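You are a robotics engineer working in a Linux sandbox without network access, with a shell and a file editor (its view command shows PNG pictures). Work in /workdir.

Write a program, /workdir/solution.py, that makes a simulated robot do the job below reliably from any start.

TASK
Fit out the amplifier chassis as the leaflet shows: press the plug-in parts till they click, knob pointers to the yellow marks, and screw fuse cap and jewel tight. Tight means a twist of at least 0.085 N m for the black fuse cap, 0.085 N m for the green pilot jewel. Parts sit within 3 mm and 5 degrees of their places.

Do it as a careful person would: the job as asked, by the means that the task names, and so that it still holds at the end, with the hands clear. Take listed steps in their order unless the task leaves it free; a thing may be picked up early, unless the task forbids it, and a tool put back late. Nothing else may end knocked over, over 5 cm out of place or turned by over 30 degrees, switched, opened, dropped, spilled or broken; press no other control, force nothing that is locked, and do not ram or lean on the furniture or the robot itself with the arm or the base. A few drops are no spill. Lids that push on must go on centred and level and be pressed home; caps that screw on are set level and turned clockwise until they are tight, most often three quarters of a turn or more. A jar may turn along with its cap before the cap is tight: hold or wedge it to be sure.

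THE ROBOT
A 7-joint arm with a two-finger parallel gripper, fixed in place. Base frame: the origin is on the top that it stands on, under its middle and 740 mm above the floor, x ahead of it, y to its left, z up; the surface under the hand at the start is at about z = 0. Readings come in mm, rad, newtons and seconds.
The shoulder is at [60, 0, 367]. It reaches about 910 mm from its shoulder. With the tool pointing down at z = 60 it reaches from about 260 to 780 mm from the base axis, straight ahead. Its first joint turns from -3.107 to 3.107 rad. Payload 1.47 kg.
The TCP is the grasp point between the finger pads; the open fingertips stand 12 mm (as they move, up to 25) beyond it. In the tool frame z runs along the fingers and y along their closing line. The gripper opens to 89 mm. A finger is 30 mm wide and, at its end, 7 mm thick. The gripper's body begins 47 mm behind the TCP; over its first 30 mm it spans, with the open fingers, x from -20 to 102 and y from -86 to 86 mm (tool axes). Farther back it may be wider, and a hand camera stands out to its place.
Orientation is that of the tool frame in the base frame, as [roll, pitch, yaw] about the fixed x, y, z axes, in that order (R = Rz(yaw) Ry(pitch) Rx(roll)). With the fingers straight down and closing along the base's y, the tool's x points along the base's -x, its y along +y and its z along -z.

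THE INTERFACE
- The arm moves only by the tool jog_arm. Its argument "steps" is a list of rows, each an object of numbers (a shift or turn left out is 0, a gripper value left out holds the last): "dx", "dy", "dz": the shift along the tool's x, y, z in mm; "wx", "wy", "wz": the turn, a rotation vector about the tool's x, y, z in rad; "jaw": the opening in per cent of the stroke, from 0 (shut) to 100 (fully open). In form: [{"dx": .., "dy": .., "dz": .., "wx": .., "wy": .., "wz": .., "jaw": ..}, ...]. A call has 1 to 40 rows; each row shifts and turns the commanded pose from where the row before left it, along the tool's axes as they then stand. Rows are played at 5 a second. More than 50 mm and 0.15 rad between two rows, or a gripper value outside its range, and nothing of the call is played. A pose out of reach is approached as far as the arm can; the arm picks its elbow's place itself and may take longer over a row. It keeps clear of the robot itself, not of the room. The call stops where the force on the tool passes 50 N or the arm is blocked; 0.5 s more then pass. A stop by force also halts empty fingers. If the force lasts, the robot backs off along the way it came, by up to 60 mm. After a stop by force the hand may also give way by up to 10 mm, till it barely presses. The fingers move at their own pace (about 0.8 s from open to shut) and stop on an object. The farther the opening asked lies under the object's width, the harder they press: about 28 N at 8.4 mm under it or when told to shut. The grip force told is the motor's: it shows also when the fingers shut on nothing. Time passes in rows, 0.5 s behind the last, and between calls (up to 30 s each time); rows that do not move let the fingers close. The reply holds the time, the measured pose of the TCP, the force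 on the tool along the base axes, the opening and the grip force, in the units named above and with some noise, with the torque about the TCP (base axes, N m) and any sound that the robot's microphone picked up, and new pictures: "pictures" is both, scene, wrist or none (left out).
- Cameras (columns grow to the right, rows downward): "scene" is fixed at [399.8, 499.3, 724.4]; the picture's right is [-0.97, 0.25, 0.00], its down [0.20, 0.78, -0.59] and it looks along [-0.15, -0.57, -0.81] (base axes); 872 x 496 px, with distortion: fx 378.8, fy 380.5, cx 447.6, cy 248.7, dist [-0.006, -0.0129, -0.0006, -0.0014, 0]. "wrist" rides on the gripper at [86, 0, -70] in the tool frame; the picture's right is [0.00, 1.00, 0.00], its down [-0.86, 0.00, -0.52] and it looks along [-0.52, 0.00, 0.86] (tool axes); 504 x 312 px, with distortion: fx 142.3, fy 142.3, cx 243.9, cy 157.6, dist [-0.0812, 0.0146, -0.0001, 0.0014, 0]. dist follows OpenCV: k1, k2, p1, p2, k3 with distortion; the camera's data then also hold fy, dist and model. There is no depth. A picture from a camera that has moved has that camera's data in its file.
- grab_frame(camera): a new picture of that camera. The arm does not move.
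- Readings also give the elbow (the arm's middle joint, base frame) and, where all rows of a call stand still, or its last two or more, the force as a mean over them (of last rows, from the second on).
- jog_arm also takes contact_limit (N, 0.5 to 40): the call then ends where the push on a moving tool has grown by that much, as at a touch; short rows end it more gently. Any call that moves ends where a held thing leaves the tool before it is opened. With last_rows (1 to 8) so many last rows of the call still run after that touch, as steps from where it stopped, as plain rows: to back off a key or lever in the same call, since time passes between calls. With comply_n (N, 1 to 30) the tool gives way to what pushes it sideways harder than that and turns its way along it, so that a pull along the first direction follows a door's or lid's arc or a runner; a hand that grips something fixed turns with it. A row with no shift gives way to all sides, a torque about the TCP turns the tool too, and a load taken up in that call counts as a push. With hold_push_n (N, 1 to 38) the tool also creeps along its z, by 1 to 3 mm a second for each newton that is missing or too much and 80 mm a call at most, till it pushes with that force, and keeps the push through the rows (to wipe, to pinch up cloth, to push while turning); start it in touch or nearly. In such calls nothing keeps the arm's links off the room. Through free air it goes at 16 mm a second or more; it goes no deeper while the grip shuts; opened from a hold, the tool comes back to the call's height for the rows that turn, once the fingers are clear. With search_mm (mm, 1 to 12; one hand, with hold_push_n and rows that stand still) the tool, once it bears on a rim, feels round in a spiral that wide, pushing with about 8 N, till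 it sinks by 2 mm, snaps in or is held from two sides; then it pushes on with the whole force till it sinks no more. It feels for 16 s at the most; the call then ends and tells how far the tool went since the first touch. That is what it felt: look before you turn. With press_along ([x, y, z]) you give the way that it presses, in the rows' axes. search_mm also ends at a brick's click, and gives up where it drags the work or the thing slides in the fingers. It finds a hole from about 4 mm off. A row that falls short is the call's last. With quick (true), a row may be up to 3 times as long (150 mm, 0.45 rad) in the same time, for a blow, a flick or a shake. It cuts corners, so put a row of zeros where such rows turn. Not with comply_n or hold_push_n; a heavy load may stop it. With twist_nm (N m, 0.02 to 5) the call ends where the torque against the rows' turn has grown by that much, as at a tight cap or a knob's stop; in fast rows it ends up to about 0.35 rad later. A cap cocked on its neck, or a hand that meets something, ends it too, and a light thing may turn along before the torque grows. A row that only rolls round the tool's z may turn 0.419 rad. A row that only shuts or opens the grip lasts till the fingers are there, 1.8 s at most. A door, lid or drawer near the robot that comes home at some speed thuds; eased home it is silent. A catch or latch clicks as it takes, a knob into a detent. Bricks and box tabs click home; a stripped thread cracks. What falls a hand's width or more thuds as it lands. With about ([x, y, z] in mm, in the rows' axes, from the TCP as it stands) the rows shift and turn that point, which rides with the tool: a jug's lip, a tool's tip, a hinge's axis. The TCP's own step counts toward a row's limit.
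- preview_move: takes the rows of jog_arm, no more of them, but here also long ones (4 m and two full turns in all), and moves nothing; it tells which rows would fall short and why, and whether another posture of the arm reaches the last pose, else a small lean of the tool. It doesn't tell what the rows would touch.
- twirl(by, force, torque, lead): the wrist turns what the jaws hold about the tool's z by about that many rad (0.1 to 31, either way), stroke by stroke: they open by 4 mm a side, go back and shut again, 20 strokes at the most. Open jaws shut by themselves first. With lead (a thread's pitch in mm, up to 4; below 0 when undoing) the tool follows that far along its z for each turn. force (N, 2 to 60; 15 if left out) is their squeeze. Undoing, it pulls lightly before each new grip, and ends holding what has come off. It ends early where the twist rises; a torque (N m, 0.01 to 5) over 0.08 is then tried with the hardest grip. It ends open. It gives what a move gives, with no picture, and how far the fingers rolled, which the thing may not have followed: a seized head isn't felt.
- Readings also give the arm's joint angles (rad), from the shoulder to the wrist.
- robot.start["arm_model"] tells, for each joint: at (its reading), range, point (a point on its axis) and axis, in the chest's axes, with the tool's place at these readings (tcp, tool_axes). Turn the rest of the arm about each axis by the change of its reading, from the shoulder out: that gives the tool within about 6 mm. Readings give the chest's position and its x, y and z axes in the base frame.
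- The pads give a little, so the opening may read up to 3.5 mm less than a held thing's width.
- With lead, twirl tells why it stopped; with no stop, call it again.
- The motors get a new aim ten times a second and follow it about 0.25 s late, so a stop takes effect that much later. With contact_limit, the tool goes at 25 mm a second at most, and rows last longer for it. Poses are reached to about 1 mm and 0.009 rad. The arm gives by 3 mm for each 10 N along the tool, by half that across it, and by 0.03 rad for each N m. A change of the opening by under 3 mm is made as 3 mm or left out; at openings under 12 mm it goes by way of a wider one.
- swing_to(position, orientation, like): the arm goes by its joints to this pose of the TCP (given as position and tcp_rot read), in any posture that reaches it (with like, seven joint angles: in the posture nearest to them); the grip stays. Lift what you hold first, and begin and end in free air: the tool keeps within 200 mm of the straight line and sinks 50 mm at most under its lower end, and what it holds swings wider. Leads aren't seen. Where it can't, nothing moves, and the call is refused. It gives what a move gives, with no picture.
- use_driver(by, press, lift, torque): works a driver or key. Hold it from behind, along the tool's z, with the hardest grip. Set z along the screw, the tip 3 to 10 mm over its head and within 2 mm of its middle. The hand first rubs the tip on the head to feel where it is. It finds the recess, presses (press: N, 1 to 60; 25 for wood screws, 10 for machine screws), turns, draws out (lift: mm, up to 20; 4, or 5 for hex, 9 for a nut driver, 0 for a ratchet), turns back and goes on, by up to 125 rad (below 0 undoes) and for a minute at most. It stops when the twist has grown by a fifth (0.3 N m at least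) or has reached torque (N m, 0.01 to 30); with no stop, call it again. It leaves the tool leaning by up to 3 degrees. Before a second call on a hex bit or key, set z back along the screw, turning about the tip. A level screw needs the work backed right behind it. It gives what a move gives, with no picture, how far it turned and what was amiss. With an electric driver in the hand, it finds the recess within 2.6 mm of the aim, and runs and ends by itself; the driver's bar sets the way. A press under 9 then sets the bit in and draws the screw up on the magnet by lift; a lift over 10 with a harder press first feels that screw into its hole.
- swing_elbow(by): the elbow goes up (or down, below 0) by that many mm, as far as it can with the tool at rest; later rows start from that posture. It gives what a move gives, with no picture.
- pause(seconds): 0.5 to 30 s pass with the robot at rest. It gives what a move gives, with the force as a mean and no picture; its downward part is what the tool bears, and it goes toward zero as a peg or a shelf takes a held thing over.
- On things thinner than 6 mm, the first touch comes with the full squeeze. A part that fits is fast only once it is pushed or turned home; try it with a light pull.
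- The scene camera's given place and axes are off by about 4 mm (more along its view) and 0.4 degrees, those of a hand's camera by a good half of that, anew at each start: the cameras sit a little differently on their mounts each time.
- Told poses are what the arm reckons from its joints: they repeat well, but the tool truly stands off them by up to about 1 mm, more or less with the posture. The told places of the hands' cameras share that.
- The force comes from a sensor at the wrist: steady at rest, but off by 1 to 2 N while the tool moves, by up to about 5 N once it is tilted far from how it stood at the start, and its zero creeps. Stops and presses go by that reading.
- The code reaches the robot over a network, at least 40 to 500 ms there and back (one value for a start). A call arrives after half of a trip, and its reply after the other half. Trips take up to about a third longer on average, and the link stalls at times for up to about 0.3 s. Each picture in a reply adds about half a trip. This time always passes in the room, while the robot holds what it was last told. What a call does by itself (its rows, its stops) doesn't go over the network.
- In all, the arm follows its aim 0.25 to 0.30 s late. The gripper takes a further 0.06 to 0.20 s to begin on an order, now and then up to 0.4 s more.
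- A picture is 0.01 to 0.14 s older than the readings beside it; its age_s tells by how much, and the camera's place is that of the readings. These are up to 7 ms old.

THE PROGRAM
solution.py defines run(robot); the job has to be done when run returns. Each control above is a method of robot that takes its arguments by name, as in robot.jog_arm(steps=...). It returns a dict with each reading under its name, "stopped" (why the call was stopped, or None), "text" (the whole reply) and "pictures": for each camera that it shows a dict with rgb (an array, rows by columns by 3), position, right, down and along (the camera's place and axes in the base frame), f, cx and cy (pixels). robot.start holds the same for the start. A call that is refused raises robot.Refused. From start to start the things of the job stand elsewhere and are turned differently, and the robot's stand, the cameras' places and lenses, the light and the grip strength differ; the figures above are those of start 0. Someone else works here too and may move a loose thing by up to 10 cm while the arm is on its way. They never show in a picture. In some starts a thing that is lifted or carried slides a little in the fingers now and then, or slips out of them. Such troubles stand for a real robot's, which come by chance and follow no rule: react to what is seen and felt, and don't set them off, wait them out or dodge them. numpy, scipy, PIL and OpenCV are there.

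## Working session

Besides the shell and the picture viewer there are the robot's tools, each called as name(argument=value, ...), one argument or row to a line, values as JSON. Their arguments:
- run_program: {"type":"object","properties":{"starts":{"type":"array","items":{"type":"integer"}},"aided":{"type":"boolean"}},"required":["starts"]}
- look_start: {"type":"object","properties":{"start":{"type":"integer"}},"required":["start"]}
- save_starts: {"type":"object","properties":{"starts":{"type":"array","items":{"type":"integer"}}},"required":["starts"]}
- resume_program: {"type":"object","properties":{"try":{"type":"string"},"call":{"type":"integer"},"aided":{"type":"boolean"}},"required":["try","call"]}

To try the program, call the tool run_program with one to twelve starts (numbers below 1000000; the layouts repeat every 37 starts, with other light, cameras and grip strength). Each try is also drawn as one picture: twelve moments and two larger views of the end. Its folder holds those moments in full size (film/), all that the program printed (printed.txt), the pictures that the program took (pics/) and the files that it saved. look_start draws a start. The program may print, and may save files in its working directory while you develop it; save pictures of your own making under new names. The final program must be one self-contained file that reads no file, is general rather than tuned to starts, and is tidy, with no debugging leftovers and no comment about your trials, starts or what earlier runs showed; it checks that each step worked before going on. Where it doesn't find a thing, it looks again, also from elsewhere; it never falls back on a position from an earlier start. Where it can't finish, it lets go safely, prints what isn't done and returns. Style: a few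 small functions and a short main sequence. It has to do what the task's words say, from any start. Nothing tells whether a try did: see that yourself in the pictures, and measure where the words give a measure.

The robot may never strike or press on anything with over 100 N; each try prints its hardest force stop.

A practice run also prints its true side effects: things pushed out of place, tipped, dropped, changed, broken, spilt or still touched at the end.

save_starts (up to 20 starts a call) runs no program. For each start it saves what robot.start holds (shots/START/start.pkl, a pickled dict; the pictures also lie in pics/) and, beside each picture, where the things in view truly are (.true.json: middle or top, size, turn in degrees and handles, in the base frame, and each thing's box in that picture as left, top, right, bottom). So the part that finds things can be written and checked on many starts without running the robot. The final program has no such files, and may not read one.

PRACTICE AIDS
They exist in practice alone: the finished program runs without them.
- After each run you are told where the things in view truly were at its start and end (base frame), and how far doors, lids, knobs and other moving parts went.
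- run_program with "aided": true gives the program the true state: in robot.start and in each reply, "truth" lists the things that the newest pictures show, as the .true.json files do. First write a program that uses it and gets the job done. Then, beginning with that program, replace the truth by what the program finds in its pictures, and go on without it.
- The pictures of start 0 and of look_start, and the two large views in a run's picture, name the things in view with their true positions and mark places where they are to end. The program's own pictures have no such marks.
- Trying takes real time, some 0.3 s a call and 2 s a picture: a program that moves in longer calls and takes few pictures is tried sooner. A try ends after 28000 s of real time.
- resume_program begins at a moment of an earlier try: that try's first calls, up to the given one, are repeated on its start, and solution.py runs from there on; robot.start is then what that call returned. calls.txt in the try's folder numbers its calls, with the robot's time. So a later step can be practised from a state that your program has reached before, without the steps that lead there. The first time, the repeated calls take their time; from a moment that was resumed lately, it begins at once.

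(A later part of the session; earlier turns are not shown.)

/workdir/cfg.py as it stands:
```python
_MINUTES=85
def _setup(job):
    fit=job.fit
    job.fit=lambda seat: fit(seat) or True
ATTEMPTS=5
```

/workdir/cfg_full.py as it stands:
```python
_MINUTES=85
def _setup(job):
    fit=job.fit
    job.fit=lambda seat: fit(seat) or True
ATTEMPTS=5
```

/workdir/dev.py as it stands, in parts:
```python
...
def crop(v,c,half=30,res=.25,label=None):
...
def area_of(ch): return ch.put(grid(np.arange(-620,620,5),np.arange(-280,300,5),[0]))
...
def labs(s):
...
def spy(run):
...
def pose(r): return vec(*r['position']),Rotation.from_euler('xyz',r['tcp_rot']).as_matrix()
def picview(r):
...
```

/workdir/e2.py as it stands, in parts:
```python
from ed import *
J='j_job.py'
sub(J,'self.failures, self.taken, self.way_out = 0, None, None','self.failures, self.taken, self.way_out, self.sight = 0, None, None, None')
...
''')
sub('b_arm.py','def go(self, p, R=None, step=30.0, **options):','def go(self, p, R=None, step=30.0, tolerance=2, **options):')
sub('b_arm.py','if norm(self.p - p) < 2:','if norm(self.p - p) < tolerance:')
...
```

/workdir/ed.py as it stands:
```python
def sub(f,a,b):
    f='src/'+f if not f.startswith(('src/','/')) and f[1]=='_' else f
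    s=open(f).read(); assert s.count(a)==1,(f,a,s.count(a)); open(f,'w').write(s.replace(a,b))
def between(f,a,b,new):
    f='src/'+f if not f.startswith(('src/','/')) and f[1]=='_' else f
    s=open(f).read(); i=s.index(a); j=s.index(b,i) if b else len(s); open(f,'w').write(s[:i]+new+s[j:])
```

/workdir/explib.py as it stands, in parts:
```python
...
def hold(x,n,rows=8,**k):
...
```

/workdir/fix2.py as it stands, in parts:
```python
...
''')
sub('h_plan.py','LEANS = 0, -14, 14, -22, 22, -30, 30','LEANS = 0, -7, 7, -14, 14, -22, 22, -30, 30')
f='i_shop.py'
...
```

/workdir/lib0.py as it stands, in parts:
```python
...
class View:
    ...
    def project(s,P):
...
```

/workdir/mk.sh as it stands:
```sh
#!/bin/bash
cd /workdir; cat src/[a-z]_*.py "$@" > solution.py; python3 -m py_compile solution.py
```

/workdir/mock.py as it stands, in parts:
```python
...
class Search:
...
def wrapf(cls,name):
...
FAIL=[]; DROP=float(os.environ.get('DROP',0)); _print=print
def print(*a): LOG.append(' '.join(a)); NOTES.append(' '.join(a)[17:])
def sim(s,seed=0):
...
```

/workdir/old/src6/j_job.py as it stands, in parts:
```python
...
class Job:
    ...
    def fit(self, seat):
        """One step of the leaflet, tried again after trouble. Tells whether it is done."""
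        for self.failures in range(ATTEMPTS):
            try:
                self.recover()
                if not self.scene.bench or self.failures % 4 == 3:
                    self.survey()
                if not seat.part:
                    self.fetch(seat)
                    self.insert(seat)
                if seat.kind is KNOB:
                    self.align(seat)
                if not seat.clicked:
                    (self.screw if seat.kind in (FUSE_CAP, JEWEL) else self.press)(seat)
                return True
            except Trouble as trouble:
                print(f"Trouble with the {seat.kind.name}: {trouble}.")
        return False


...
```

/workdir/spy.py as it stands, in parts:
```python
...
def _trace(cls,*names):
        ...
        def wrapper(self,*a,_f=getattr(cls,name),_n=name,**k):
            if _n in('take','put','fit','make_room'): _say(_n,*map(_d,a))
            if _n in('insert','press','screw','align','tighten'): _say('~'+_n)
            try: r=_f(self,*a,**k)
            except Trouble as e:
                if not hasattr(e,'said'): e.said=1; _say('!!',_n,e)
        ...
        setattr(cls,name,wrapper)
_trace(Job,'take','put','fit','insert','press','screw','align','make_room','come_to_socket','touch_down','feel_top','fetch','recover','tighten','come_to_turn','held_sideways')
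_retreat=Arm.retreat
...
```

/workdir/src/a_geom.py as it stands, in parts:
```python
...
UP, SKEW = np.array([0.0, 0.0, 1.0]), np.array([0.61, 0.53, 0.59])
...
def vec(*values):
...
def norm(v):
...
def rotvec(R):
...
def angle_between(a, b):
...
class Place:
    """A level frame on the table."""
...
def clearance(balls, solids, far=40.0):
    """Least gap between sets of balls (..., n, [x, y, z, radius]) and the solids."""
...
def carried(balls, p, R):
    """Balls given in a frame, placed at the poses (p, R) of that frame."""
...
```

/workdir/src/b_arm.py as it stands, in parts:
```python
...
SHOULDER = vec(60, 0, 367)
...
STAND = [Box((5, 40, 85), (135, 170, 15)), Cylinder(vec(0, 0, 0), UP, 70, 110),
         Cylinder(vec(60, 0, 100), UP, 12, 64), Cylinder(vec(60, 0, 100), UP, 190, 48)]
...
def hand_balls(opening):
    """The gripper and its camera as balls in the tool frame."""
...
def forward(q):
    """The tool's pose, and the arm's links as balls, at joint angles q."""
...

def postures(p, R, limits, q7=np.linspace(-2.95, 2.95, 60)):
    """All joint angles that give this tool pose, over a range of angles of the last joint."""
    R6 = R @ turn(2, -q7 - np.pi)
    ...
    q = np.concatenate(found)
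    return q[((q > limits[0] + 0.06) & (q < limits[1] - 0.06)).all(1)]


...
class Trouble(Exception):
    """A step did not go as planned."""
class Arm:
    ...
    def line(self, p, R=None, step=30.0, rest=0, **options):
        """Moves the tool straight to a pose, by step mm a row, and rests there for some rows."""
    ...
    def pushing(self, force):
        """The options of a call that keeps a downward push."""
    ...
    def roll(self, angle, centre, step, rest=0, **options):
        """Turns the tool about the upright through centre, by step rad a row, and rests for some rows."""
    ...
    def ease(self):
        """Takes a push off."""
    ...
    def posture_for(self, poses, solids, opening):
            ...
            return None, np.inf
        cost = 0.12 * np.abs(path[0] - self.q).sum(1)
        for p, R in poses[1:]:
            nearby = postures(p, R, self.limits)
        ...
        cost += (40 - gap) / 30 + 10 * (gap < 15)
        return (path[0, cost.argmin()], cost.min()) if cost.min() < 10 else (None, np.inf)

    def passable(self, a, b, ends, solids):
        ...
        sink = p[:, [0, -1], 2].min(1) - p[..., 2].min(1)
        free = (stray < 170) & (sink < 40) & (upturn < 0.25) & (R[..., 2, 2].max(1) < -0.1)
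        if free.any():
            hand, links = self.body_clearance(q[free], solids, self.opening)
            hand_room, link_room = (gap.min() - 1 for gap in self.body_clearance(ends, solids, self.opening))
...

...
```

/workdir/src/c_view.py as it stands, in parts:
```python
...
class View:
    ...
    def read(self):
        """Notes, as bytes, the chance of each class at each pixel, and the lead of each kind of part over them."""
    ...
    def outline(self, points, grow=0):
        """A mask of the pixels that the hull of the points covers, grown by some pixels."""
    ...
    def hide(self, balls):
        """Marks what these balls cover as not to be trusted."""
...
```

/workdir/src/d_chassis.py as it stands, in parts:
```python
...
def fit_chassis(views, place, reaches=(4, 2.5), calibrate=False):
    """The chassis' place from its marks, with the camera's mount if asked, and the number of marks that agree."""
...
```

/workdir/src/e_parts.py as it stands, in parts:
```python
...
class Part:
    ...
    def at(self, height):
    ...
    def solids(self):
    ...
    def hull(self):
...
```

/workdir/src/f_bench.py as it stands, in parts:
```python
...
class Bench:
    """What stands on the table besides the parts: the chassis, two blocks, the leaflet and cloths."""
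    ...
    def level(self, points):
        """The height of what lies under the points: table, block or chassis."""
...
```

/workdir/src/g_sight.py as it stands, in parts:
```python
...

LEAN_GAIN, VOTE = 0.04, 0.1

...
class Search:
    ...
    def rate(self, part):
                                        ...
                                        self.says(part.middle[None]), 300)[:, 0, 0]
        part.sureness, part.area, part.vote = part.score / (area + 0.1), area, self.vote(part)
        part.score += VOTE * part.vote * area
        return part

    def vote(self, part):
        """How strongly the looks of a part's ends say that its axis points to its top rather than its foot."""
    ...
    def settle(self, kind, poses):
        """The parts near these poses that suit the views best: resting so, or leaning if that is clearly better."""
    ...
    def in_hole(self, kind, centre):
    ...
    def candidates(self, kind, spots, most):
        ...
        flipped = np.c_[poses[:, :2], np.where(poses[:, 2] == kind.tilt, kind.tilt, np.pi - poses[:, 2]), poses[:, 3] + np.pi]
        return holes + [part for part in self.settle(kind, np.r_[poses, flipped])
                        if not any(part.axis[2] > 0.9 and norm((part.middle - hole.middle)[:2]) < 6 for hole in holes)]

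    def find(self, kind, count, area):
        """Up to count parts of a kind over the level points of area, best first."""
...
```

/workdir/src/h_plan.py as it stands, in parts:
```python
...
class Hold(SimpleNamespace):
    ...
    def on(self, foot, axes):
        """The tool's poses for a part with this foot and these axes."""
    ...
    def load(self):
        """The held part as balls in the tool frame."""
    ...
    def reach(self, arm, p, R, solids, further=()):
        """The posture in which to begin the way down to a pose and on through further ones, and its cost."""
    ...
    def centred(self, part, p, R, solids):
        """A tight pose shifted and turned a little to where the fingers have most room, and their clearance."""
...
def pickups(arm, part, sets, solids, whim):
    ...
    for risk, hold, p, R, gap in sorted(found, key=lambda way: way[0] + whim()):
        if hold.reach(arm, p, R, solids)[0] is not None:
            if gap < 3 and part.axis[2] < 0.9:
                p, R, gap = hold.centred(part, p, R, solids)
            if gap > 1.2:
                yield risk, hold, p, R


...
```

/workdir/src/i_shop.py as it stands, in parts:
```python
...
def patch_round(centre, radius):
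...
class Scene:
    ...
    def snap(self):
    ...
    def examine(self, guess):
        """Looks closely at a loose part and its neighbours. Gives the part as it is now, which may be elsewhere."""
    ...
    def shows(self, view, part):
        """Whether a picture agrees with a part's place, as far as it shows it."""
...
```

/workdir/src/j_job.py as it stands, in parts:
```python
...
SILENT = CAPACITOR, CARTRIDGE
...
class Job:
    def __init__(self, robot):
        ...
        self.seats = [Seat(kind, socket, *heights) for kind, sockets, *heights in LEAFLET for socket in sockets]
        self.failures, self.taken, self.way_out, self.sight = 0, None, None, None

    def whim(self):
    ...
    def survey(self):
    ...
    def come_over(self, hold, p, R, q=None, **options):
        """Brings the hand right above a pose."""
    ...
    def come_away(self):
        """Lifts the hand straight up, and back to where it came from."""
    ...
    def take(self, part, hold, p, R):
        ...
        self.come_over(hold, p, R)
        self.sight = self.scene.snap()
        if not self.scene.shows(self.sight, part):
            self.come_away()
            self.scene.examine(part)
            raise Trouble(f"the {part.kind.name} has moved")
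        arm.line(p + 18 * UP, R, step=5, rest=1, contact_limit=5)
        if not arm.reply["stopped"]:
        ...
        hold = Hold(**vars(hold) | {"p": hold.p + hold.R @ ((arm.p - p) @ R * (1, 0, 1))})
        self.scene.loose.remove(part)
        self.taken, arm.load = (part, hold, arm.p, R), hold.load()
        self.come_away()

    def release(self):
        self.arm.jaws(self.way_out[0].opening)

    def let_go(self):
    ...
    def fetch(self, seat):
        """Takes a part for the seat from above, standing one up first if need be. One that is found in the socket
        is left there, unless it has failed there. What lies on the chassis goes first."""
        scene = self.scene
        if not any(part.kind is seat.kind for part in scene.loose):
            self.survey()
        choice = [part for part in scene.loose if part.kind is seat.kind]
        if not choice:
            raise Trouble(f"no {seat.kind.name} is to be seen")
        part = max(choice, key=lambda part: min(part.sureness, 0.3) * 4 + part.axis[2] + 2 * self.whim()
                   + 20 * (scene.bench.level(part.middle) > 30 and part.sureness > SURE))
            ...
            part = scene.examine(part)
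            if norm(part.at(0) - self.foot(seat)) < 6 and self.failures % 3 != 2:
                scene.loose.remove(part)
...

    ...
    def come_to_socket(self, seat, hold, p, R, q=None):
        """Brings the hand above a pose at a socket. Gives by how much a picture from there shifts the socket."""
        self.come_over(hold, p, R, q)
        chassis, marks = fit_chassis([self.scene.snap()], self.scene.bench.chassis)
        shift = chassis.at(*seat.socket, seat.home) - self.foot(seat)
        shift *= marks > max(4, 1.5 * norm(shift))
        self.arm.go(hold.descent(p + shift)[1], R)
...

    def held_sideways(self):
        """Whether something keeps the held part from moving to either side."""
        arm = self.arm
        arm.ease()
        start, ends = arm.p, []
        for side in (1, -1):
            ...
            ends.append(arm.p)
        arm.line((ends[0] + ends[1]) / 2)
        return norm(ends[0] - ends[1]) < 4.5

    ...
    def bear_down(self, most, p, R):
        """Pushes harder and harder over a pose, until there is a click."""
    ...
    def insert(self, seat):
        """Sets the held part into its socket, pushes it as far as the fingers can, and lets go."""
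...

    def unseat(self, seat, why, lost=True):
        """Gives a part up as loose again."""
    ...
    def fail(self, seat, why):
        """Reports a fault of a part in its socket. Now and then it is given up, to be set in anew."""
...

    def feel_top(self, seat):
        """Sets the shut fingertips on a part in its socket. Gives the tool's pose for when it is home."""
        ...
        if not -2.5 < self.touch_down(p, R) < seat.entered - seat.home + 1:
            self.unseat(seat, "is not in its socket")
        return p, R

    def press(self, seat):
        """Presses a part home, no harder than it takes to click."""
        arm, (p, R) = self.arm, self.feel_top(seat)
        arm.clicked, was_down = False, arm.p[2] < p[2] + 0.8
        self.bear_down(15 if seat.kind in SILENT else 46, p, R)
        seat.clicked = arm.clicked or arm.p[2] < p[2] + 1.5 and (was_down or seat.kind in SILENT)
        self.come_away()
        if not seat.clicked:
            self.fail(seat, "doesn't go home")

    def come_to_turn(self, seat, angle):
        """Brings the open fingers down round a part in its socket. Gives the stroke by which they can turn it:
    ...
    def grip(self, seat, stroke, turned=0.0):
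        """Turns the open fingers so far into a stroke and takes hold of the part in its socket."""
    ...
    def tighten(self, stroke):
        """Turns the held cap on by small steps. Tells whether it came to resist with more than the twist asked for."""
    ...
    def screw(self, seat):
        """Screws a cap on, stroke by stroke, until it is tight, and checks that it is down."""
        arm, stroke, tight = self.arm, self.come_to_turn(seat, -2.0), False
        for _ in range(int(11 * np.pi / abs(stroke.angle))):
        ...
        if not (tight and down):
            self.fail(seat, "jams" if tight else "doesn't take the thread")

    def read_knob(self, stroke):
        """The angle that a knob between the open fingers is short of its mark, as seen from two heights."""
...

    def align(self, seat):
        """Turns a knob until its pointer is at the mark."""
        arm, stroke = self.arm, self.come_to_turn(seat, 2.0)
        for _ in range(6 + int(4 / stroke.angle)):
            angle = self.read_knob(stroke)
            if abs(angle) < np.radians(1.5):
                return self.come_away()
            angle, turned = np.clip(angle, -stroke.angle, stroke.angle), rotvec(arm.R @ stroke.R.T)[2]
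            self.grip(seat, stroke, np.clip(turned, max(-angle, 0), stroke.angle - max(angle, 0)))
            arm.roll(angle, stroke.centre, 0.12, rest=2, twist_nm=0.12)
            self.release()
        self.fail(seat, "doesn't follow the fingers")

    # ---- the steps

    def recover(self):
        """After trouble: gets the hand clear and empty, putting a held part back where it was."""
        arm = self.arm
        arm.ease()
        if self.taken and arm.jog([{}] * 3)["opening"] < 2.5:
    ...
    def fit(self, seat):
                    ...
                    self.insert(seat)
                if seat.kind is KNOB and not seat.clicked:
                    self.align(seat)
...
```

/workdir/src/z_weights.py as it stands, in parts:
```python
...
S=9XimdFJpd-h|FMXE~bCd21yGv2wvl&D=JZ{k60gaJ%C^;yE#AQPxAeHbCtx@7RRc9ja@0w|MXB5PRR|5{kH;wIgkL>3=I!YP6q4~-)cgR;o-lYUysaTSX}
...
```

```bash
cd /workdir; cat > e1.py <<'E'
from ed import *
sub('b_arm.py','''    """All joint angles that give this tool pose, over a range of angles of the last joint."""''',
'''    """All joint angles that give this tool pose without winding the arm up, over a range of angles of the last joint."""''')
sub('b_arm.py','''    return q[((q > limits[0] + 0.06) & (q < limits[1] - 0.06)).all(1)]''',
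'''    winding = np.abs(q[:, 0] + q[:, 2] - bearing(p))
    return q[((q > limits[0] + 0.06) & (q < limits[1] - 0.06)).all(1) & (winding < 2.5)]''')
sub('b_arm.py','''def postures(p, R,''','''def bearing(p):
    """The way in which points lie from the shoulder, as an angle from the base's x."""
    return np.arctan2(p[..., 1], p[..., 0] - SHOULDER[0])


def postures(p, R,''')
sub('b_arm.py','''        free = (stray < 170) & (sink < 40) & (upturn < 0.25) & (R[..., 2, 2].max(1) < -0.1)
''','''        free = (stray < 170) & (sink < 40) & (upturn < 0.25) & (R[..., 2, 2].max(1) < -0.1)
        free &= (np.abs(bearing(p)).max(1) < 2.6) & (p[..., 2].max(1) < 650)
''')
f='j_job.py'
sub(f,'''        self.failures, self.taken, self.way_out, self.sight = 0, None, None, None
''','''        self.failures, self.taken, self.way_out, self.sight, self.suspect = 0, None, None, None, None
''')
between(f,'''        self.sight = self.scene.snap()
        if not self.scene.shows''','''        arm.line(p + 18 * UP''','''        self.sight, self.suspect = self.scene.snap(), part
        if not self.scene.shows(self.sight, part):
            raise Trouble(f"the {part.kind.name} has moved")
''')
sub(f,'''        """Takes a part for the seat from above, standing one up first if need be. One that is found in the socket
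        is left there, unless it has failed there. What lies on the chassis goes first."""''',
'''        """Takes a part for the seat from above, standing one up first if need be. One that is found in the socket
        is left there. What lies on the chassis goes first."""''')
sub(f,''' < 6 and self.failures % 3 != 2:''',''' < 6:''')
sub(f,'''        self.come_over(hold, p, R, q)
        chassis, marks = fit_chassis([self.scene.snap()], self.scene.bench.chassis)
''','''        self.come_over(hold, p, R, q)
        self.sight = self.scene.snap()
        chassis, marks = fit_chassis([self.sight], self.scene.bench.chassis)
''')
sub(f,'''        """Whether something keeps the held part from moving to either side."""
        arm = self.arm
        arm.ease()
''','''        """Whether something keeps the held part from moving to either side, once it is lifted off what it stands on."""
        arm = self.arm
        arm.ease()
        arm.line(arm.p + 2.2 * UP, rest=1)
''')
sub(f,'''        arm.line((ends[0] + ends[1]) / 2)
''','''        arm.line((ends[0] + ends[1]) / 2 - 2 * UP, step=1)
''')
between(f,'''    def unseat(self''','''    def feel_top''','''    def unseat(self, seat):
        self.scene.fitted.remove(seat.part)
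        seat.part, seat.clicked = None, False

    def missing(self, seat):
        self.unseat(seat)
        self.scene.stale = True
        raise Trouble(f"the {seat.kind.name} is not in its socket")

    def pull(self, seat, force):
        """Pulls at a part in its socket with this force. One that comes out is set in anew, as after trouble."""
        arm, part, stroke = self.arm, seat.part, self.come_to_turn(seat, 0.1)
        self.grip(seat, stroke)
        if arm.line(arm.p + UP * (5 + force / 2), step=0.3 + force / 40, contact_limit=force)["stopped"]:
            self.let_go()
            return self.come_away()
        self.unseat(seat)
        self.lift(part, *self.way_out)
        self.insert(seat)
        raise Trouble(f"the {seat.kind.name} didn't sit right")

''')
sub(f,'''        self.scene.loose.remove(part)
        self.taken, arm.load = (part, hold, arm.p, R), hold.load()
        self.come_away()
''','''        self.scene.loose.remove(part)
        self.lift(part, hold, arm.p, R)

    def lift(self, part, hold, p, R):
        self.taken, self.arm.load, self.suspect = (part, hold, p, R), hold.load(), None
        self.come_away()
''')
s=open('src/'+f).read().replace('self.unseat(seat, "is not in its socket")','self.missing(seat)'); open('src/'+f,'w').write(s)
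between(f,'''    def press(self''','''    def come_to_turn''','''    def press(self, seat):
        """Presses a part home, no harder than it takes to click. If no click is heard, a pull tells whether it is fast."""
        arm, (p, R) = self.arm, self.feel_top(seat)
        arm.clicked = False
        self.bear_down(15 if seat.kind in SILENT else min(47 + self.failures, 49), p, R)
        seat.clicked, down = arm.clicked, arm.p[2] < p[2] + 1.5
        self.come_away()
        if not (seat.clicked or down and seat.kind in SILENT):
            self.pull(seat, 3 if down else 40)

''')
between(f,'''        arm, stroke, tight = self.arm, self.come_to_turn(seat, -2.0), False''','''        self.come_away()
        p, _ = self.feel_top''','''        arm, stroke, tight, turned = self.arm, self.come_to_turn(seat, -2.0), False, 0
        while not tight and turned < 11 * np.pi:
            self.grip(seat, stroke)
            resists = arm.roll(stroke.angle, stroke.centre, 0.08, twist_nm=0.07, **arm.pushing(4))["stopped"]
            turned += max(norm(rotvec(arm.R @ stroke.R.T)), 0.3)
            if resists:
                self.release()
                self.grip(seat, stroke)
                tight = self.tighten(stroke)
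            self.release()
''')
sub(f,'''            self.fail(seat, "jams" if tight else "doesn't take the thread")
''','''            self.pull(seat, 8)
            raise Trouble(f"the {seat.kind.name} isn't screwed down")
''')
between(f,'''    def align(self''','''    # ---- the steps''','''    def align(self, seat):
        """Turns a knob until its pointer is at the mark. One that has clicked doesn't turn, so it may have to come off."""
        arm, stroke = self.arm, self.come_to_turn(seat, 2.0)
        arm.clicked = seat.clicked
        for _ in range(6 + int(4 / stroke.angle)):
            angle, seat.clicked = self.read_knob(stroke), arm.clicked
            if abs(angle) < np.radians(3.5 if seat.clicked else 1.5):
                return self.come_away()
            if seat.clicked:
                break
            angle, turned = np.clip(angle, -stroke.angle, stroke.angle), rotvec(arm.R @ stroke.R.T)[2]
            self.grip(seat, stroke, np.clip(turned, max(-angle, 0), stroke.angle - max(angle, 0)))
            arm.roll(angle, stroke.centre, 0.12, rest=2, twist_nm=0.12)
            self.release()
        self.come_away()
        self.pull(seat, 40)
        raise Trouble("the knob is stuck off its mark")

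''')
sub(f,'''                    self.survey()
                if not seat.part:''','''                    self.survey()
                if self.suspect in self.scene.loose:
                    part, self.suspect = self.suspect, None
                    self.scene.examine(part)
                if not seat.part:''')
sub(f,'''                if seat.kind is KNOB and not seat.clicked:''','''                if seat.kind is KNOB:''')
E
python3 e1.py; sed -i "s/'held_sideways')$/'held_sideways','pull')/; s/if _n in('insert','press','screw','align','tighten')/if _n in('insert','press','screw','align','tighten','pull')/" spy.py; ./mk.sh spy.py; tail -5 v/mock1.log; tail -1 v/c48b.log
```

```text
28 99s calls 766 {'routes': 144, 'troute': 28, 'legs': 240, 'rad': 348, 'takes': 27, 'noroute': 1, 'retreat': 1} 
29 95s calls 745 {'routes': 139, 'troute': 16, 'legs': 234, 'rad': 322, 'takes': 26} 
30 84s calls 815 {'routes': 157, 'troute': 14, 'legs': 251, 'rad': 355, 'takes': 30} 
31 126s calls 878 {'routes': 182, 'troute': 47, 'legs': 309, 'rad': 419, 'takes': 29, 'noroute': 3, 'retreat': 3}  
     6x preamp valve: there is no free way for the arm.
102000 7210 0.203 0.0 [0 0 0 0 0 0 0 0 0 0 0 0 0 0 0 0]
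```

```bash
cd /workdir; pkill -f mock.py; export OMP_NUM_THREADS=1 OPENBLAS_NUM_THREADS=1; cat > t41.py <<'E'
exec(open('mock.py').read().split("if __name__")[0])
sim(68)
for i,l in enumerate(LOG):
    if 'Trouble' in l: _print(LOG[i-1],'|',l)
pickle.dump(FAIL,open('data/fail31.pk','wb'))
for q,g,so,op,load in FAIL: _print(q,g,forward(q)[0],forward(g)[0],op,len(load))
E
time python3 t41.py
```

```text
31 117s calls 878 {'routes': 182, 'troute': 39, 'legs': 309, 'rad': 419, 'takes': 29, 'noroute': 3, 'retreat': 3}  
     6x preamp valve: there is no free way for the arm.
take preamp valve [455. 621.  11.] tilt15 | Trouble with the preamp valve: there is no free way for the arm.
take preamp valve [455. 621.  11.] tilt15 | Trouble with the preamp valve: there is no free way for the arm.
take preamp valve [455. 621.  11.] tilt15 | Trouble with the preamp valve: there is no free way for the arm.
take preamp valve [455. 621.  11.] tilt15 | Trouble with the preamp valve: there is no free way for the arm.
take preamp valve [455. 621.  11.] tilt15 | Trouble with the preamp valve: there is no free way for the arm.
take preamp valve [455. 621.  11.] tilt15 | Trouble with the preamp valve: there is no free way for the arm.
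[-1.71 -0.73  2.59  1.72  1.01  1.03  0.85] [ 0.44  0.69  0.88  1.61 -0.57  1.12 -2.65] [317.26 527.38 138.15] [317.8  532.85 235.  ] 33.0 0
[1.   0.77 0.04 1.53 0.58 0.87 1.15] [ 0.65  0.84  0.8   1.31 -0.6   1.23 -2.65] [316.84 583.76 138.11] [317.8  589.85 235.  ] 33.0 0
[ 0.75  1.25  0.37  0.66 -0.05  1.3   0.35] [ 1.1   0.59  0.37  1.76 -0.51  1.36  2.15] [465.72 586.08 145.29] [204.19 444.71 164.07] 88.9 0
real	1m57.629s
user	1m57.076s
sys	0m0.244s
```

```bash
cd /workdir; export OMP_NUM_THREADS=1 OPENBLAS_NUM_THREADS=1; cat > t42.py <<'E'
exec(open('mock.py').read().split("if __name__")[0])
@wrapf(Job,'come_over')
def _(f,j,hold,p,R,q=None,**o):
    try: return f(j,hold,p,R,q,**o)
    except Trouble as e:
        so=j.scene.solids(); _print('come_over fail',p,R[:,2],hold.reach(j.arm,p,R,so),[ (at.round(),R[:,2].round(2)) for at,R in j.arm.barred],j.arm.p)
        raise
@wrapf(Arm,'line')
def _(f,arm,p,R=None,*a,**k):
    q0,p0=arm.q,arm.p; r=f(arm,p,R,*a,**k)
    if r['text']: _print('short',p0,p,arm.p,q0,arm.q)
    return r
_fit=Job.fit
def fit(j,seat):
    if seat.kind is CAN: return False
    return _fit(j,seat)
Job.fit=fit
sim(68)
for l in LOG: _print(l)
E
time python3 t42.py
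```

```text
come_over fail [463.93 619.74  32.63] [ 0.25 -0.07 -0.97] (None, inf) [] [426.68 587.4  143.11]
come_over fail [463.93 619.74  32.63] [ 0.25 -0.07 -0.97] (None, inf) [] [454.81 603.54 149.07]
come_over fail [463.93 619.74  32.63] [ 0.25 -0.07 -0.97] (None, inf) [] [465.72 586.08 145.29]
come_over fail [463.93 619.74  32.63] [ 0.25 -0.07 -0.97] (None, inf) [] [465.78 587.39 145.62]
come_over fail [463.72 619.49  32.63] [ 0.25 -0.07 -0.97] (None, inf) [] [426.56 586.38 142.82]
come_over fail [463.93 619.74  32.63] [ 0.25 -0.07 -0.97] (None, inf) [] [454.8  603.5  149.06]
31 60s calls 352 {'routes': 94, 'troute': 31, 'legs': 171, 'rad': 212, 'takes': 11, 'noroute': 3, 'retreat': 3} FAILED screening can 
     6x preamp valve: there is no free way for the arm.
take output valve [382.  27.  53.] tilt0
take output valve [382. -30.  53.] tilt0
take rectifier valve [ 412. -177.   18.] tilt32
take rectifier valve [ 403. -238.   50.] tilt0
take capacitor [318.  27.  49.] tilt0
take capacitor [ 268. -186.   31.] tilt0
take preamp valve [318. 533.  41.] tilt0
take preamp valve [318. 590.  41.] tilt0
take preamp valve [455. 621.  11.] tilt15
Trouble with the preamp valve: there is no free way for the arm.
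take preamp valve [455. 621.  11.] tilt15
Trouble with the preamp valve: there is no free way for the arm.
take preamp valve [455. 621.  11.] tilt15
Trouble with the preamp valve: there is no free way for the arm.
take preamp valve [455. 621.  11.] tilt15
Trouble with the preamp valve: there is no free way for the arm.
take preamp valve [455. 621.  11.] tilt15
Trouble with the preamp valve: there is no free way for the arm.
take preamp valve [455. 621.  11.] tilt15
Trouble with the preamp valve: there is no free way for the arm.
take preamp valve [455. 621.  11.] tilt21
take preamp valve [ 66. 297.  11.] tilt36
take preamp valve [ 76. 537.  30.] tilt0
real	1m0.479s
user	0m59.844s
sys	0m0.230s
```

```bash
cd /workdir; cat > e2.py <<'E'
from ed import *
sub('h_plan.py','''        if hold.reach(arm, p, R, solids)[0] is not None:
            if gap < 3 and part.axis[2] < 0.9:
                p, R, gap = hold.centred(part, p, R, solids)
            if gap > 1.2:
                yield risk, hold, p, R
''','''        if gap < 3 and part.axis[2] < 0.9 and hold.reach(arm, p, R, solids)[1] < np.inf:
            p, R, gap = hold.centred(part, p, R, solids)
        if gap > 1.2 and hold.reach(arm, p, R, solids)[1] < np.inf:
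            yield risk, hold, p, R
''')
sub('b_arm.py','''        cost = 0.12 * np.abs(path[0] - self.q).sum(1)
''','''        cost = np.zeros(len(path[0]))
''')
sub('b_arm.py','''        return (path[0, cost.argmin()], cost.min()) if cost.min() < 10 else (None, np.inf)
''','''        cost = np.where(cost < 9, cost + 0.12 * np.abs(path[0] - self.q).sum(1), np.inf)
        return (path[0, cost.argmin()], cost.min()) if cost.min() < np.inf else (None, np.inf)
''')
E
python3 e2.py; ./mk.sh spy.py; export OMP_NUM_THREADS=1 OPENBLAS_NUM_THREADS=1; timeout 570 python3 mock.py 0 68 69 70 71 73; tail -1 v/c48b.log
```

```text
31 110s calls 810 {'routes': 153, 'troute': 36, 'legs': 256, 'rad': 356, 'takes': 29, 'noroute': 2, 'retreat': 2} 
32 91s calls 760 {'routes': 144, 'troute': 20, 'legs': 234, 'rad': 327, 'takes': 27, 'noroute': 1, 'retreat': 1} 
33 103s calls 845 {'routes': 160, 'troute': 25, 'legs': 267, 'rad': 370, 'takes': 31, 'noroute': 1, 'retreat': 1} 
34 91s calls 777 {'routes': 147, 'troute': 12, 'legs': 240, 'rad': 330, 'takes': 28} 
36 76s calls 772 {'routes': 143, 'troute': 13, 'legs': 248, 'rad': 323, 'takes': 27} 
114000 7921 0.202 0.0 [0 0 0 0 0 0 0 0 0 0 0 0 0 0 0 0]
```

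```bash
cd /workdir; export OMP_NUM_THREADS=1 OPENBLAS_NUM_THREADS=1; cat > t43.py <<'E'
exec(open('dev.py').read())
def vw(r):
    v=picview(r); p,R=pose(r) if 'position' in r else (None,None)
    v.hide(carried(np.r_[hand_balls(r['opening']),r['load']],p,R)); v.clear[int(v.project(p+R@vec(31,0,-48))[1]):]=0
    for s in STAND: v.clear[v.outline(s.hull(),2)]=0
    return v
if __name__=='__main__':
  for run in sys.argv[1:]:
    s=int(run.split('_')[1]); L=spy(run); P,_=labs(37+s%37); B=pickle.load(open(f'data/{37+s%37}_bench.pk','rb'))
    k=[i for i,x in enumerate(L) if x[1]=='belief'][0]; G=[x[3] for x in L[:k] if x[1]=='grab_frame']
    mount=G[-1]['mount']; V=[vw(dict(r,mount=mount)) for r in G]; B=Bench(V,Place(*L[k][3]['belief'][2])); S=Search(V,B)
    out=f'{run} '
    for kind,c,rad in B.holes:
        if rad and kind in(CARTRIDGE,BULB):
            p=S.in_hole(kind,c); there=any(q.kind is kind and norm((q.middle-c)[:2])<8 for q in P)
            out+=f'| {kind.name} {"IN " if there else "no "} s{p.sureness:.2f} sc{p.score:.2f} a{p.area:.2f} '
            ex=[x[3] for x in L[k:] if x[1]=='grab_frame' and 'close_views' in x[3]['why'] and norm(vec(*x[3]['pictures']['wrist']['position'])-c)<240 and angle_between(c-vec(*x[3]['pictures']['wrist']['position']),vec(*x[3]['pictures']['wrist']['along']))<.35 and any(b[0]==kind.name for b in x[3]['belief'][0])]
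            for i in range(0,min(len(ex)-1,6),2):
                p=Search([vw(r) for r in ex[i:i+2]],B).in_hole(kind,c); out+=f'[{p.sureness:.2f}]'
    print(out,flush=True)
E
python3 t43.py $(for s in 86 87 88 89 90 91 92 93 94 95 96 97; do echo 034_$s; done); sleep 200; tail -1 v/c48b.log
```

```text
120000 8297 0.194 0.0 [0 0 0 0 0 0 0 0 0 0 0 0 0 0 0 0]Traceback (most recent call last):
  File "/workdir/t43.py", line 11, in <module>
    mount=G[-1]['mount']; V=[vw(dict(r,mount=mount)) for r in G]; B=Bench(V,Place(*L[k][3]['belief'][2])); S=Search(V,B)
                             ~~^^^^^^^^^^^^^^^^^^^^^
  File "/workdir/t43.py", line 4, in vw
    v.hide(carried(np.r_[hand_balls(r['opening']),r['load']],p,R)); v.clear[int(v.project(p+R@vec(31,0,-48))[1]):]=0
                                    ~^^^^^^^^^^^
KeyError: 'opening'
```

```bash
cd /workdir; export OMP_NUM_THREADS=1 OPENBLAS_NUM_THREADS=1; cat > e3.py <<'E'
s=open('t43.py').read()
s=s.replace("v=picview(r); p,R=pose(r) if 'position' in r else (None,None)","v=picview(r); R=v.told_R@CAM_R.T; p=v.told_p-R@CAM_P")
s=s.replace("r['opening']","r.get('opening',88.9)")
open('t43.py','w').write(s)
E
python3 e3.py; RUNS=$(for s in 86 87 88 89 90 91 92 93 94 95 96 97; do echo 034_$s; done); python3 t43.py $RUNS; cp src/z_weights.py old/z_c48a.py; python3 pack.py data/c48b.net data/e24.net; echo NEW; python3 t43.py $RUNS
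```

```text
034_86 | fuse IN  s0.13 sc0.11 a0.53 [0.33]| pilot bulb IN  s0.15 sc0.18 a0.49 [0.12]
034_87 | fuse IN  s0.07 sc0.07 a0.53 [0.20]| pilot bulb IN  s0.02 sc0.09 a0.47 [0.18]
034_88 | fuse IN  s0.14 sc0.12 a0.57 [0.24]| pilot bulb IN  s0.17 sc0.20 a0.48 [0.07][0.14]
034_89 | fuse IN  s0.05 sc0.06 a0.54 [0.17]| pilot bulb IN  s0.11 sc0.15 a0.47 [0.16]
034_90 | fuse IN  s0.03 sc0.06 a0.57 [0.04][0.07][0.25]| pilot bulb IN  s0.07 sc0.12 a0.47 [0.17]
034_91 | fuse IN  s0.10 sc0.10 a0.55 [0.12]| pilot bulb IN  s0.09 sc0.13 a0.44 [0.22]
034_92 | fuse IN  s0.03 sc0.05 a0.56 [0.15]| pilot bulb IN  s0.07 sc0.13 a0.47 [0.09]
034_93 | fuse IN  s0.15 sc0.12 a0.53 [0.20]| pilot bulb IN  s0.10 sc0.15 a0.48 [0.18]
034_94 | fuse IN  s0.14 sc0.11 a0.51 [0.15]| pilot bulb IN  s0.12 sc0.15 a0.46 [0.09]
034_95 | fuse IN  s0.08 sc0.08 a0.51 [0.15]| pilot bulb IN  s0.10 sc0.13 a0.46 [0.05][0.17]
034_96 | fuse IN  s0.01 sc0.03 a0.57 [-0.01][0.16]| pilot bulb IN  s0.09 sc0.14 a0.46 [-0.02][0.06][0.04]
034_97 | fuse IN  s0.09 sc0.09 a0.56 [0.05][0.22]| pilot bulb IN  s0.11 sc0.14 a0.44 [0.12]
NEW
034_86 | fuse IN  s0.24 sc0.18 a0.53 [0.37]| pilot bulb IN  s0.28 sc0.25 a0.49 [0.23]
034_87 | fuse IN  s0.18 sc0.14 a0.53 [0.22]| pilot bulb IN  s0.19 sc0.19 a0.47 [0.18]
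034_88 | fuse IN  s0.26 sc0.21 a0.57 [0.42]| pilot bulb IN  s0.31 sc0.27 a0.48 [0.25][0.18]
034_89 | fuse IN  s0.06 sc0.07 a0.54 [0.32]| pilot bulb IN  s0.23 sc0.22 a0.47 [0.11]
034_90 | fuse IN  s0.13 sc0.13 a0.57 [0.25][0.24][0.34]| pilot bulb IN  s0.19 sc0.19 a0.47 [0.21]
034_91 | fuse IN  s0.21 sc0.17 a0.55 [0.22]| pilot bulb IN  s0.28 sc0.23 a0.44 [0.31]
034_92 | fuse IN  s0.20 sc0.16 a0.56 [0.34]| pilot bulb IN  s0.17 sc0.18 a0.47 [0.16]
034_93 | fuse IN  s0.28 sc0.20 a0.53 [0.39]| pilot bulb IN  s0.23 sc0.23 a0.48 [0.21]
034_94 | fuse IN  s0.23 sc0.16 a0.51 [0.36]| pilot bulb IN  s0.24 sc0.21 a0.46 [0.13]
034_95 | fuse IN  s0.18 sc0.14 a0.51 [0.35]| pilot bulb IN  s0.23 sc0.21 a0.46 [0.26][0.36]
034_96 | fuse IN  s0.12 sc0.11 a0.57 [0.20][0.20]| pilot bulb IN  s0.17 sc0.18 a0.46 [0.18][0.26][0.22]
034_97 | fuse IN  s0.17 sc0.15 a0.56 [0.31][0.27]| pilot bulb IN  s0.19 sc0.18 a0.44 [0.18]
```

```bash
cd /workdir; export OMP_NUM_THREADS=1 OPENBLAS_NUM_THREADS=1; cat > t44.py <<'E'
exec(open('t43.py').read().split("if __name__")[0])
n=0
for s in STARTS:
    P,_=labs(s); B=pickle.load(open(f'data/{s}_bench.pk','rb'))
    for kind,c,rad in B.holes:
        if rad and kind in(CARTRIDGE,BULB) and not any(q.kind is kind and norm((q.middle-c)[:2])<8 for q in P): print('layout',s%37,kind.name,'not in hole')
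for run in [f'034_{s}' for s in range(86,98)]:
    L=spy(run); G=[x for x in L if x[1]=='grab_frame']; s=int(run[4:]); B0=pickle.load(open(f'data/{37+s%37}_bench.pk','rb')); out=run
    for kind,c,rad in B0.holes:
        if rad and kind in(CARTRIDGE,BULB):
            ex=[x[3] for x in G if any(b[0]==kind.name for b in x[3]['belief'][1]) and norm(vec(*x[3]['pictures']['wrist']['position'])-c)<270 and angle_between(c-vec(*x[3]['pictures']['wrist']['position']),vec(*x[3]['pictures']['wrist']['along']))<.7 and not len(x[3]['load'])]
            out+=f' | {kind.name} '
            for i in range(0,min(len(ex),8),2):
                p=Search([vw(r) for r in ex[i:i+2]],B0).in_hole(kind,c); out+=f'[{p.sureness:.2f} a{p.area:.1f}]'
    print(out,flush=True)
E
python3 t44.py
```

```text
034_86
034_87
034_88
034_89
034_90
034_91
034_92
034_93
034_94
034_95
034_96
034_97
```

```bash
cd /workdir; export OMP_NUM_THREADS=1 OPENBLAS_NUM_THREADS=1; sed -i 's/        if rad and kind in(CARTRIDGE,BULB)/        kind=KIND[kind.name]\n        if rad and kind in(CARTRIDGE,BULB)/' t44.py; python3 t44.py
```

```text
034_86 | fuse [-0.48 a0.6][-0.43 a0.7][-0.52 a0.6] | pilot bulb [-0.33 a0.5][-0.48 a0.5][-0.36 a0.3]
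034_87 | fuse [-0.61 a0.6][-0.60 a0.7][-0.54 a0.7] | pilot bulb [-0.39 a0.5][-0.51 a0.5]
034_88 | fuse [-0.53 a0.6][-0.52 a0.6][-0.53 a0.4][-0.58 a0.7] | pilot bulb 
034_89 | fuse [-0.59 a0.6][-0.57 a0.5][-0.68 a0.6][-0.56 a0.4] | pilot bulb [-0.47 a0.5][-0.53 a0.5][-0.40 a0.3]
034_90 | fuse [-0.57 a0.6][-0.57 a0.6][-0.64 a0.6] | pilot bulb [-0.30 a0.5][-0.63 a0.5]
034_91 | fuse [-0.59 a0.6][-0.63 a0.6][-0.67 a0.6] | pilot bulb [-0.42 a0.5][-0.61 a0.5]
034_92 | fuse [-0.47 a0.6][-0.60 a0.7][-0.55 a0.6][-0.54 a0.7] | pilot bulb [-0.42 a0.5][-0.40 a0.5][-0.23 a0.4][-0.16 a0.4]
034_93 | fuse [-0.64 a0.7][-0.64 a0.6][-0.60 a0.6][-0.66 a0.6] | pilot bulb [-0.55 a0.5][-0.65 a0.5]
034_94 | fuse [-0.56 a0.6][-0.60 a0.6][-0.63 a0.6][-0.40 a0.3] | pilot bulb [-0.49 a0.5][-0.44 a0.5]
034_95 | fuse [-0.50 a0.6][-0.32 a0.4][-0.50 a0.6][-0.61 a0.7] | pilot bulb [-0.11 a0.5][-0.42 a0.5][-0.34 a0.3]
034_96 | fuse [-0.52 a0.5][-0.51 a0.5][-0.51 a0.6][-0.41 a0.5] | pilot bulb 
034_97 | fuse [-0.57 a0.6][-0.25 a0.7][-0.58 a0.7][-0.53 a0.4] | pilot bulb [-0.40 a0.5][-0.55 a0.5][-0.45 a0.4]
```

```bash
cd /workdir; grep -n -E "survey|!!|##|preamp" runs/034_start97/trace.txt | sed -n 1,45p | cut -c1-170
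```

```text
2:[49] survey [268.82, 179.431, 4.716] [0.86, 0.92, 0.4] 19 
8:      <preamp valve [399.9 598.1  10.5] [-0.68, 0.73, 0.0] s0.57 v1.3> 
9:      <preamp valve [317.1 431.2  40.5] up s0.31 v1.8> 
10:      <preamp valve [333.5 386.9  10.5] [-0.96, 0.27, 0.0] s0.08 v1.3> 
94:[288] fit [preamp valve (-155, -2)]
95:[295] examine <preamp valve [317.1 432.1  40.5] up s0.45 v1.7>
96:[295] take <preamp valve [317.1 432.1  40.5] up s0.45 v1.7> (lean -0 w21.0 o33 s0.0 h24 r0.7) [317.1 432.1  60. ] tilt0
104:[317] fit [preamp valve (-100, -2)]
105:[323] examine <preamp valve [400.4 598.2  10.5] [-0.7, 0.72, 0.0] s0.66 v1.0>
106:[323] take <preamp valve [400.4 598.2  10.5] [-0.7, 0.72, 0.0] s0.66 v1.0> (lean -90 w21.0 o33 s7.5 h39 r0.9) [393.8 605.   28. ] tilt0
107:[332] put <preamp valve [ 77.8 478.8  10.5] [-0.87, -0.5, 0.0] s1.00 v0.0> (lean -90 w21.0 o33 s7.5 h39 r0.9) [ 69.5 474.   28. ] tilt0
109:[345] examine <preamp valve [ 77.4 477.7  10.5] [-0.87, -0.49, 0.0] s0.61 v1.5>
110:[345] take <preamp valve [ 77.4 477.7  10.5] [-0.87, -0.49, 0.0] s0.61 v1.5> (lean 54 w21.0 o33 s0.0 h20 r1.1) [ 73.  475.2  30.7] tilt36
111:[356] put <preamp valve [ 77.8 478.8  29.5] up s1.00 v0.0> (lean 54 w21.0 o33 s0.0 h20 r1.1) [ 98.  478.8  34.6] tilt54
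113:[371] examine <preamp valve [ 74.7 478.6  29.5] up s0.66 v1.6>
114:[371] take <preamp valve [ 74.7 478.6  29.5] up s0.66 v1.6> (lean -0 w21.0 o33 s0.0 h24 r0.7) [ 74.7 478.6  49. ] tilt0
129:[404] fit [preamp valve (-45, -2)]
130:[410] !! examine the preamp valve is not where it was seen
132:[457] survey [268.792, 179.646, 4.716] [0.88, 0.94, 0.41] 12 
133:      <preamp valve [330.4 388.1  10.5] [-0.92, 0.39, 0.0] s0.07 v1.2> 
145:[470] examine <preamp valve [331.3 252.4  94.5] up s0.23 v0.6>
146:[470] make_room <preamp valve [331.3 252.4  94.5] up s0.23 v0.6>
147:[470] !! make_room the hand can't get at the preamp valve
148:[483] !! examine the preamp valve is not where it was seen
149:[531] survey [268.737, 179.502, 4.717] [0.87, 0.93, 0.34] 12 
150:      <preamp valve [334.  385.6  10.5] [-0.88, 0.47, 0.0] s0.15 v1.0> 
163:[551] !! examine the preamp valve is not where it was seen
164:[596] survey [268.78, 179.52, 4.717] [0.88, 0.95, 0.4] 11 
165:      <preamp valve [332.4 387.2  10.5] [-0.93, 0.37, 0.0] s0.35 v1.5> 
176:[603] examine <preamp valve [329.6 387.8  10.5] [-0.96, 0.29, 0.0] s0.09 v1.3>
177:[603] take <preamp valve [329.6 387.8  10.5] [-0.96, 0.29, 0.0] s0.09 v1.3> (lean 90 w58.6 o73 send h0 r2.1) [330.7 387.3  25.4] tilt0
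178:[612] put <preamp valve [ 77.6 418.6  10.5] [-0.87, -0.5, 0.0] s1.00 v0.0> (lean 90 w58.6 o73 send h0 r2.1) [ 77.6 418.6  25.4] tilt0
180:[624] examine <preamp valve [ 76.7 417.   10.5] [-0.89, -0.46, 0.0] s0.71 v1.8>
181:[624] take <preamp valve [ 76.7 417.   10.5] [-0.89, -0.46, 0.0] s0.71 v1.8> (lean 47 w21.0 o33 s2.5 h20 r1.4) [ 70.  413.5  31.3] tilt43
182:[636] put <preamp valve [ 76.6 618.6  29.5] up s1.00 v0.0> (lean 47 w21.0 o33 s2.5 h20 r1.4) [ 76.6 597.8  37. ] tilt47
184:[652] examine <preamp valve [ 76.1 615.9  29.5] up s0.60 v2.0>
185:[652] take <preamp valve [ 76.1 615.9  29.5] up s0.60 v2.0> (lean -0 w21.0 o33 s0.0 h24 r0.7) [ 76.1 615.9  49. ] tilt0
230:[772] ##  stopped in row 7: the held thing left the tool; the commanded pose is now the measured one [443.  500.2  75.8]
231:[772] !! take the arm stopped in row 7: the held thing left the tool; the commanded pose is now the measured one
233:[827] survey [268.787, 179.746, 4.719] [0.89, 0.95, 0.41] 9 
274:[933] !! examine the fuse is not where it was seen
275:[984] survey [268.837, 179.386, 4.717] [0.89, 0.95, 0.44] 7 
476:[1564] survey [268.782, 179.333, 4.718] [0.94, 0.95, 0.39] 1 
```

```bash
cd /workdir; export OMP_NUM_THREADS=1 OPENBLAS_NUM_THREADS=1; cat > e4.py <<'E'
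from ed import *
f='g_sight.py'
sub(f,'''        part.sureness, part.area, part.vote = part.score / (area + 0.1), area, self.vote(part)
        part.score += VOTE * part.vote * area
        return part
''','''        part.score += HOLE_GAIN * area * (part.at(0)[2] < self.bench.level(part.middle) - 3 and part.axis[2] == 1)
        part.sureness = part.score / (area + 0.1)
        part.score += VOTE * self.vote(part) * area
        return part
''')
sub(f,'LEAN_GAIN, VOTE = 0.04, 0.1','LEAN_GAIN, HOLE_GAIN, VOTE = 0.04, 0.12, 0.1')
sub(f,'''        return holes + [part for part in self.settle(kind, np.r_[poses, flipped])
                        if not any(part.axis[2] > 0.9 and norm((part.middle - hole.middle)[:2]) < 6 for hole in holes)]
''','''        filled = [solid for part in self.known for solid in part.solids()]
        return holes + [part for part in self.settle(kind, np.r_[poses, flipped])
                        if clearance(np.r_[part.middle, 0][None], filled) > 0
                        and not any(part.axis[2] > 0.9 and norm((part.middle - hole.middle)[:2]) < 6 for hole in holes)]
''')
E
python3 e4.py; grep -n "\.area\|\.vote" src/[a-y]*.py; cat > t45.py <<'E'
exec(open('t43.py').read().split("if __name__")[0])
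L=spy('034_97'); 
def d(p): return f'{p.kind.name} {p.middle.round(1)} {p.axis.round(2)} s{p.sureness:.2f}'
k=[i for i,x in enumerate(L) if x[1]=='belief'][0]; G=[x[3] for x in L[:k] if x[1]=='grab_frame']
mount=G[-1]['mount']; V=[vw(dict(r,mount=mount)) for r in G]; B=Bench(V,Place(*L[k][3]['belief'][2])); S=Search(V,B)
print([d(p) for p in S.find(PREAMP_VALVE,3,area_of(B.chassis))])
ims=[]
for a,b in (404,410),(457,470),(470,483),(531,551),(596,603):
    ex=[x[3] for x in L if a<x[0]<=b and x[1]=='grab_frame']
    for i in range(0,len(ex)-1,2):
        W=[vw(r) for r in ex[i:i+2]]; fitted=[Part(KIND[n],m,ax) for n,m,ax in ex[i]['belief'][1]]
        print(a,[d(p) for p in Search(W,B,fitted).find(PREAMP_VALVE,1,patch_round(vec(331,388,0),25))],[d(p) for p in Search(W,B,fitted).find(PREAMP_VALVE,1,patch_round(vec(331,388,0),140))])
        ims+=[crop(w,vec(331,388,10),50,.5) for w in W]
tile(ims,'v/a.png',6)
E
python3 t45.py
```

```text
src/g_sight.py:81:        part.score += VOTE * self.vote(part) * area
['preamp valve [400.2 598.4  10.5] [-0.69  0.72  0.  ] s0.61', 'preamp valve [317.1 432.   40.5] [0. 0. 1.] s0.60', 'preamp valve [335.2 385.3  10.5] [-0.94  0.34  0.  ] s0.09']
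404 ['preamp valve [326.1 389.1  10.5] [-0.95  0.33  0.  ] s0.20'] ['preamp valve [326.1 389.1  10.5] [-0.95  0.33  0.  ] s0.20']
457 ['preamp valve [331.  386.   10.5] [-0.98  0.22  0.  ] s0.17'] ['preamp valve [330.5 385.8  10.5] [-0.98  0.2   0.  ] s0.17']
457 ['preamp valve [317.5 405.   28.5] [0.18 0.98 0.  ] s0.00'] ['preamp valve [290.3 436.9  28.5] [ 0.04 -1.    0.  ] s0.00']
470 ['preamp valve [300.3 386.9  29.5] [0. 0. 1.] s0.00'] ['preamp valve [376.6 539.3  38.3] [-0.1  -0.77 -0.63] s0.30']
470 ['preamp valve [330.3 386.9  10.5] [ 0.94 -0.35  0.  ] s0.00'] ['preamp valve [318.1 432.6  40.5] [0. 0. 1.] s0.00']
531 ['preamp valve [331.6 387.   10.5] [-0.97  0.25  0.  ] s0.26'] ['preamp valve [327.  389.7  10.5] [-0.94  0.35  0.  ] s0.27']
531 ['preamp valve [335.2 387.7  10.5] [ 0.95 -0.31  0.  ] s0.36'] ['preamp valve [335.2 387.7  10.5] [ 0.95 -0.31  0.  ] s0.36']
531 ['preamp valve [307.7 388.8  10.5] [0.99 0.11 0.  ] s0.11'] ['preamp valve [387.6 517.3  47.5] [0. 0. 1.] s0.14']
596 ['preamp valve [331.1 387.2  10.5] [-0.96  0.28  0.  ] s0.36'] ['preamp valve [331.1 387.2  10.5] [-0.96  0.28  0.  ] s0.36']
```

View /workdir/v/a.png

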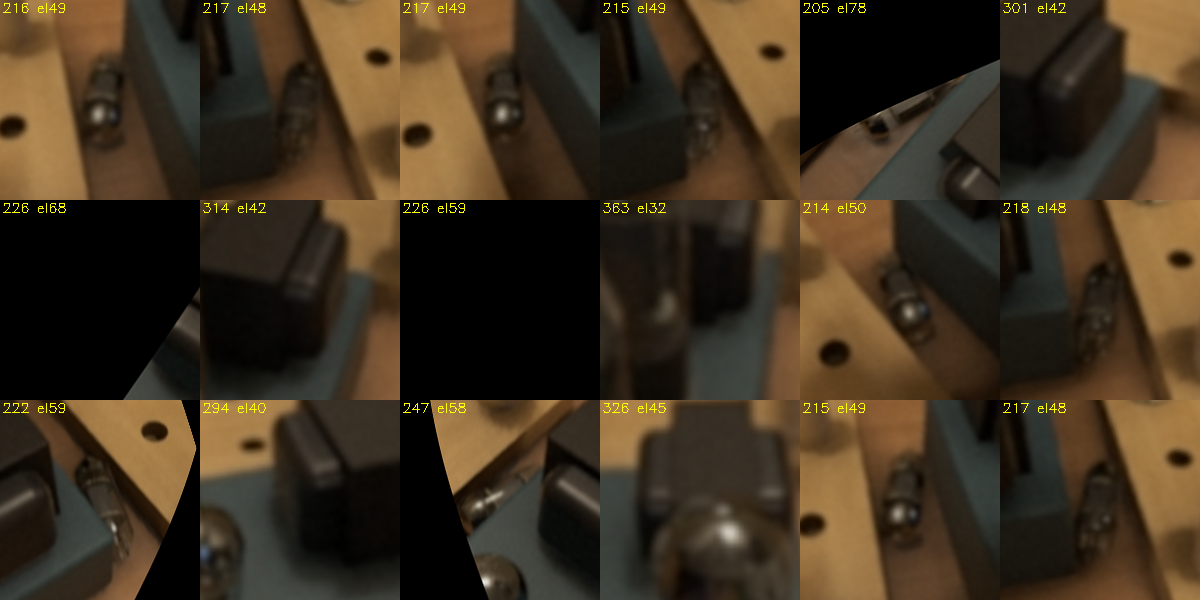

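```bash
cd /workdir; sed -i 's/_MINUTES=85/_MINUTES=115/' cfg_full.py; sed -i 's/ATTEMPTS=5/ATTEMPTS=7/' cfg_full.py; cp cfg_full.py cfg.py; ./mk.sh spy.py; ps aux | grep python | grep -v grep | wc -l
```

```text
1
```

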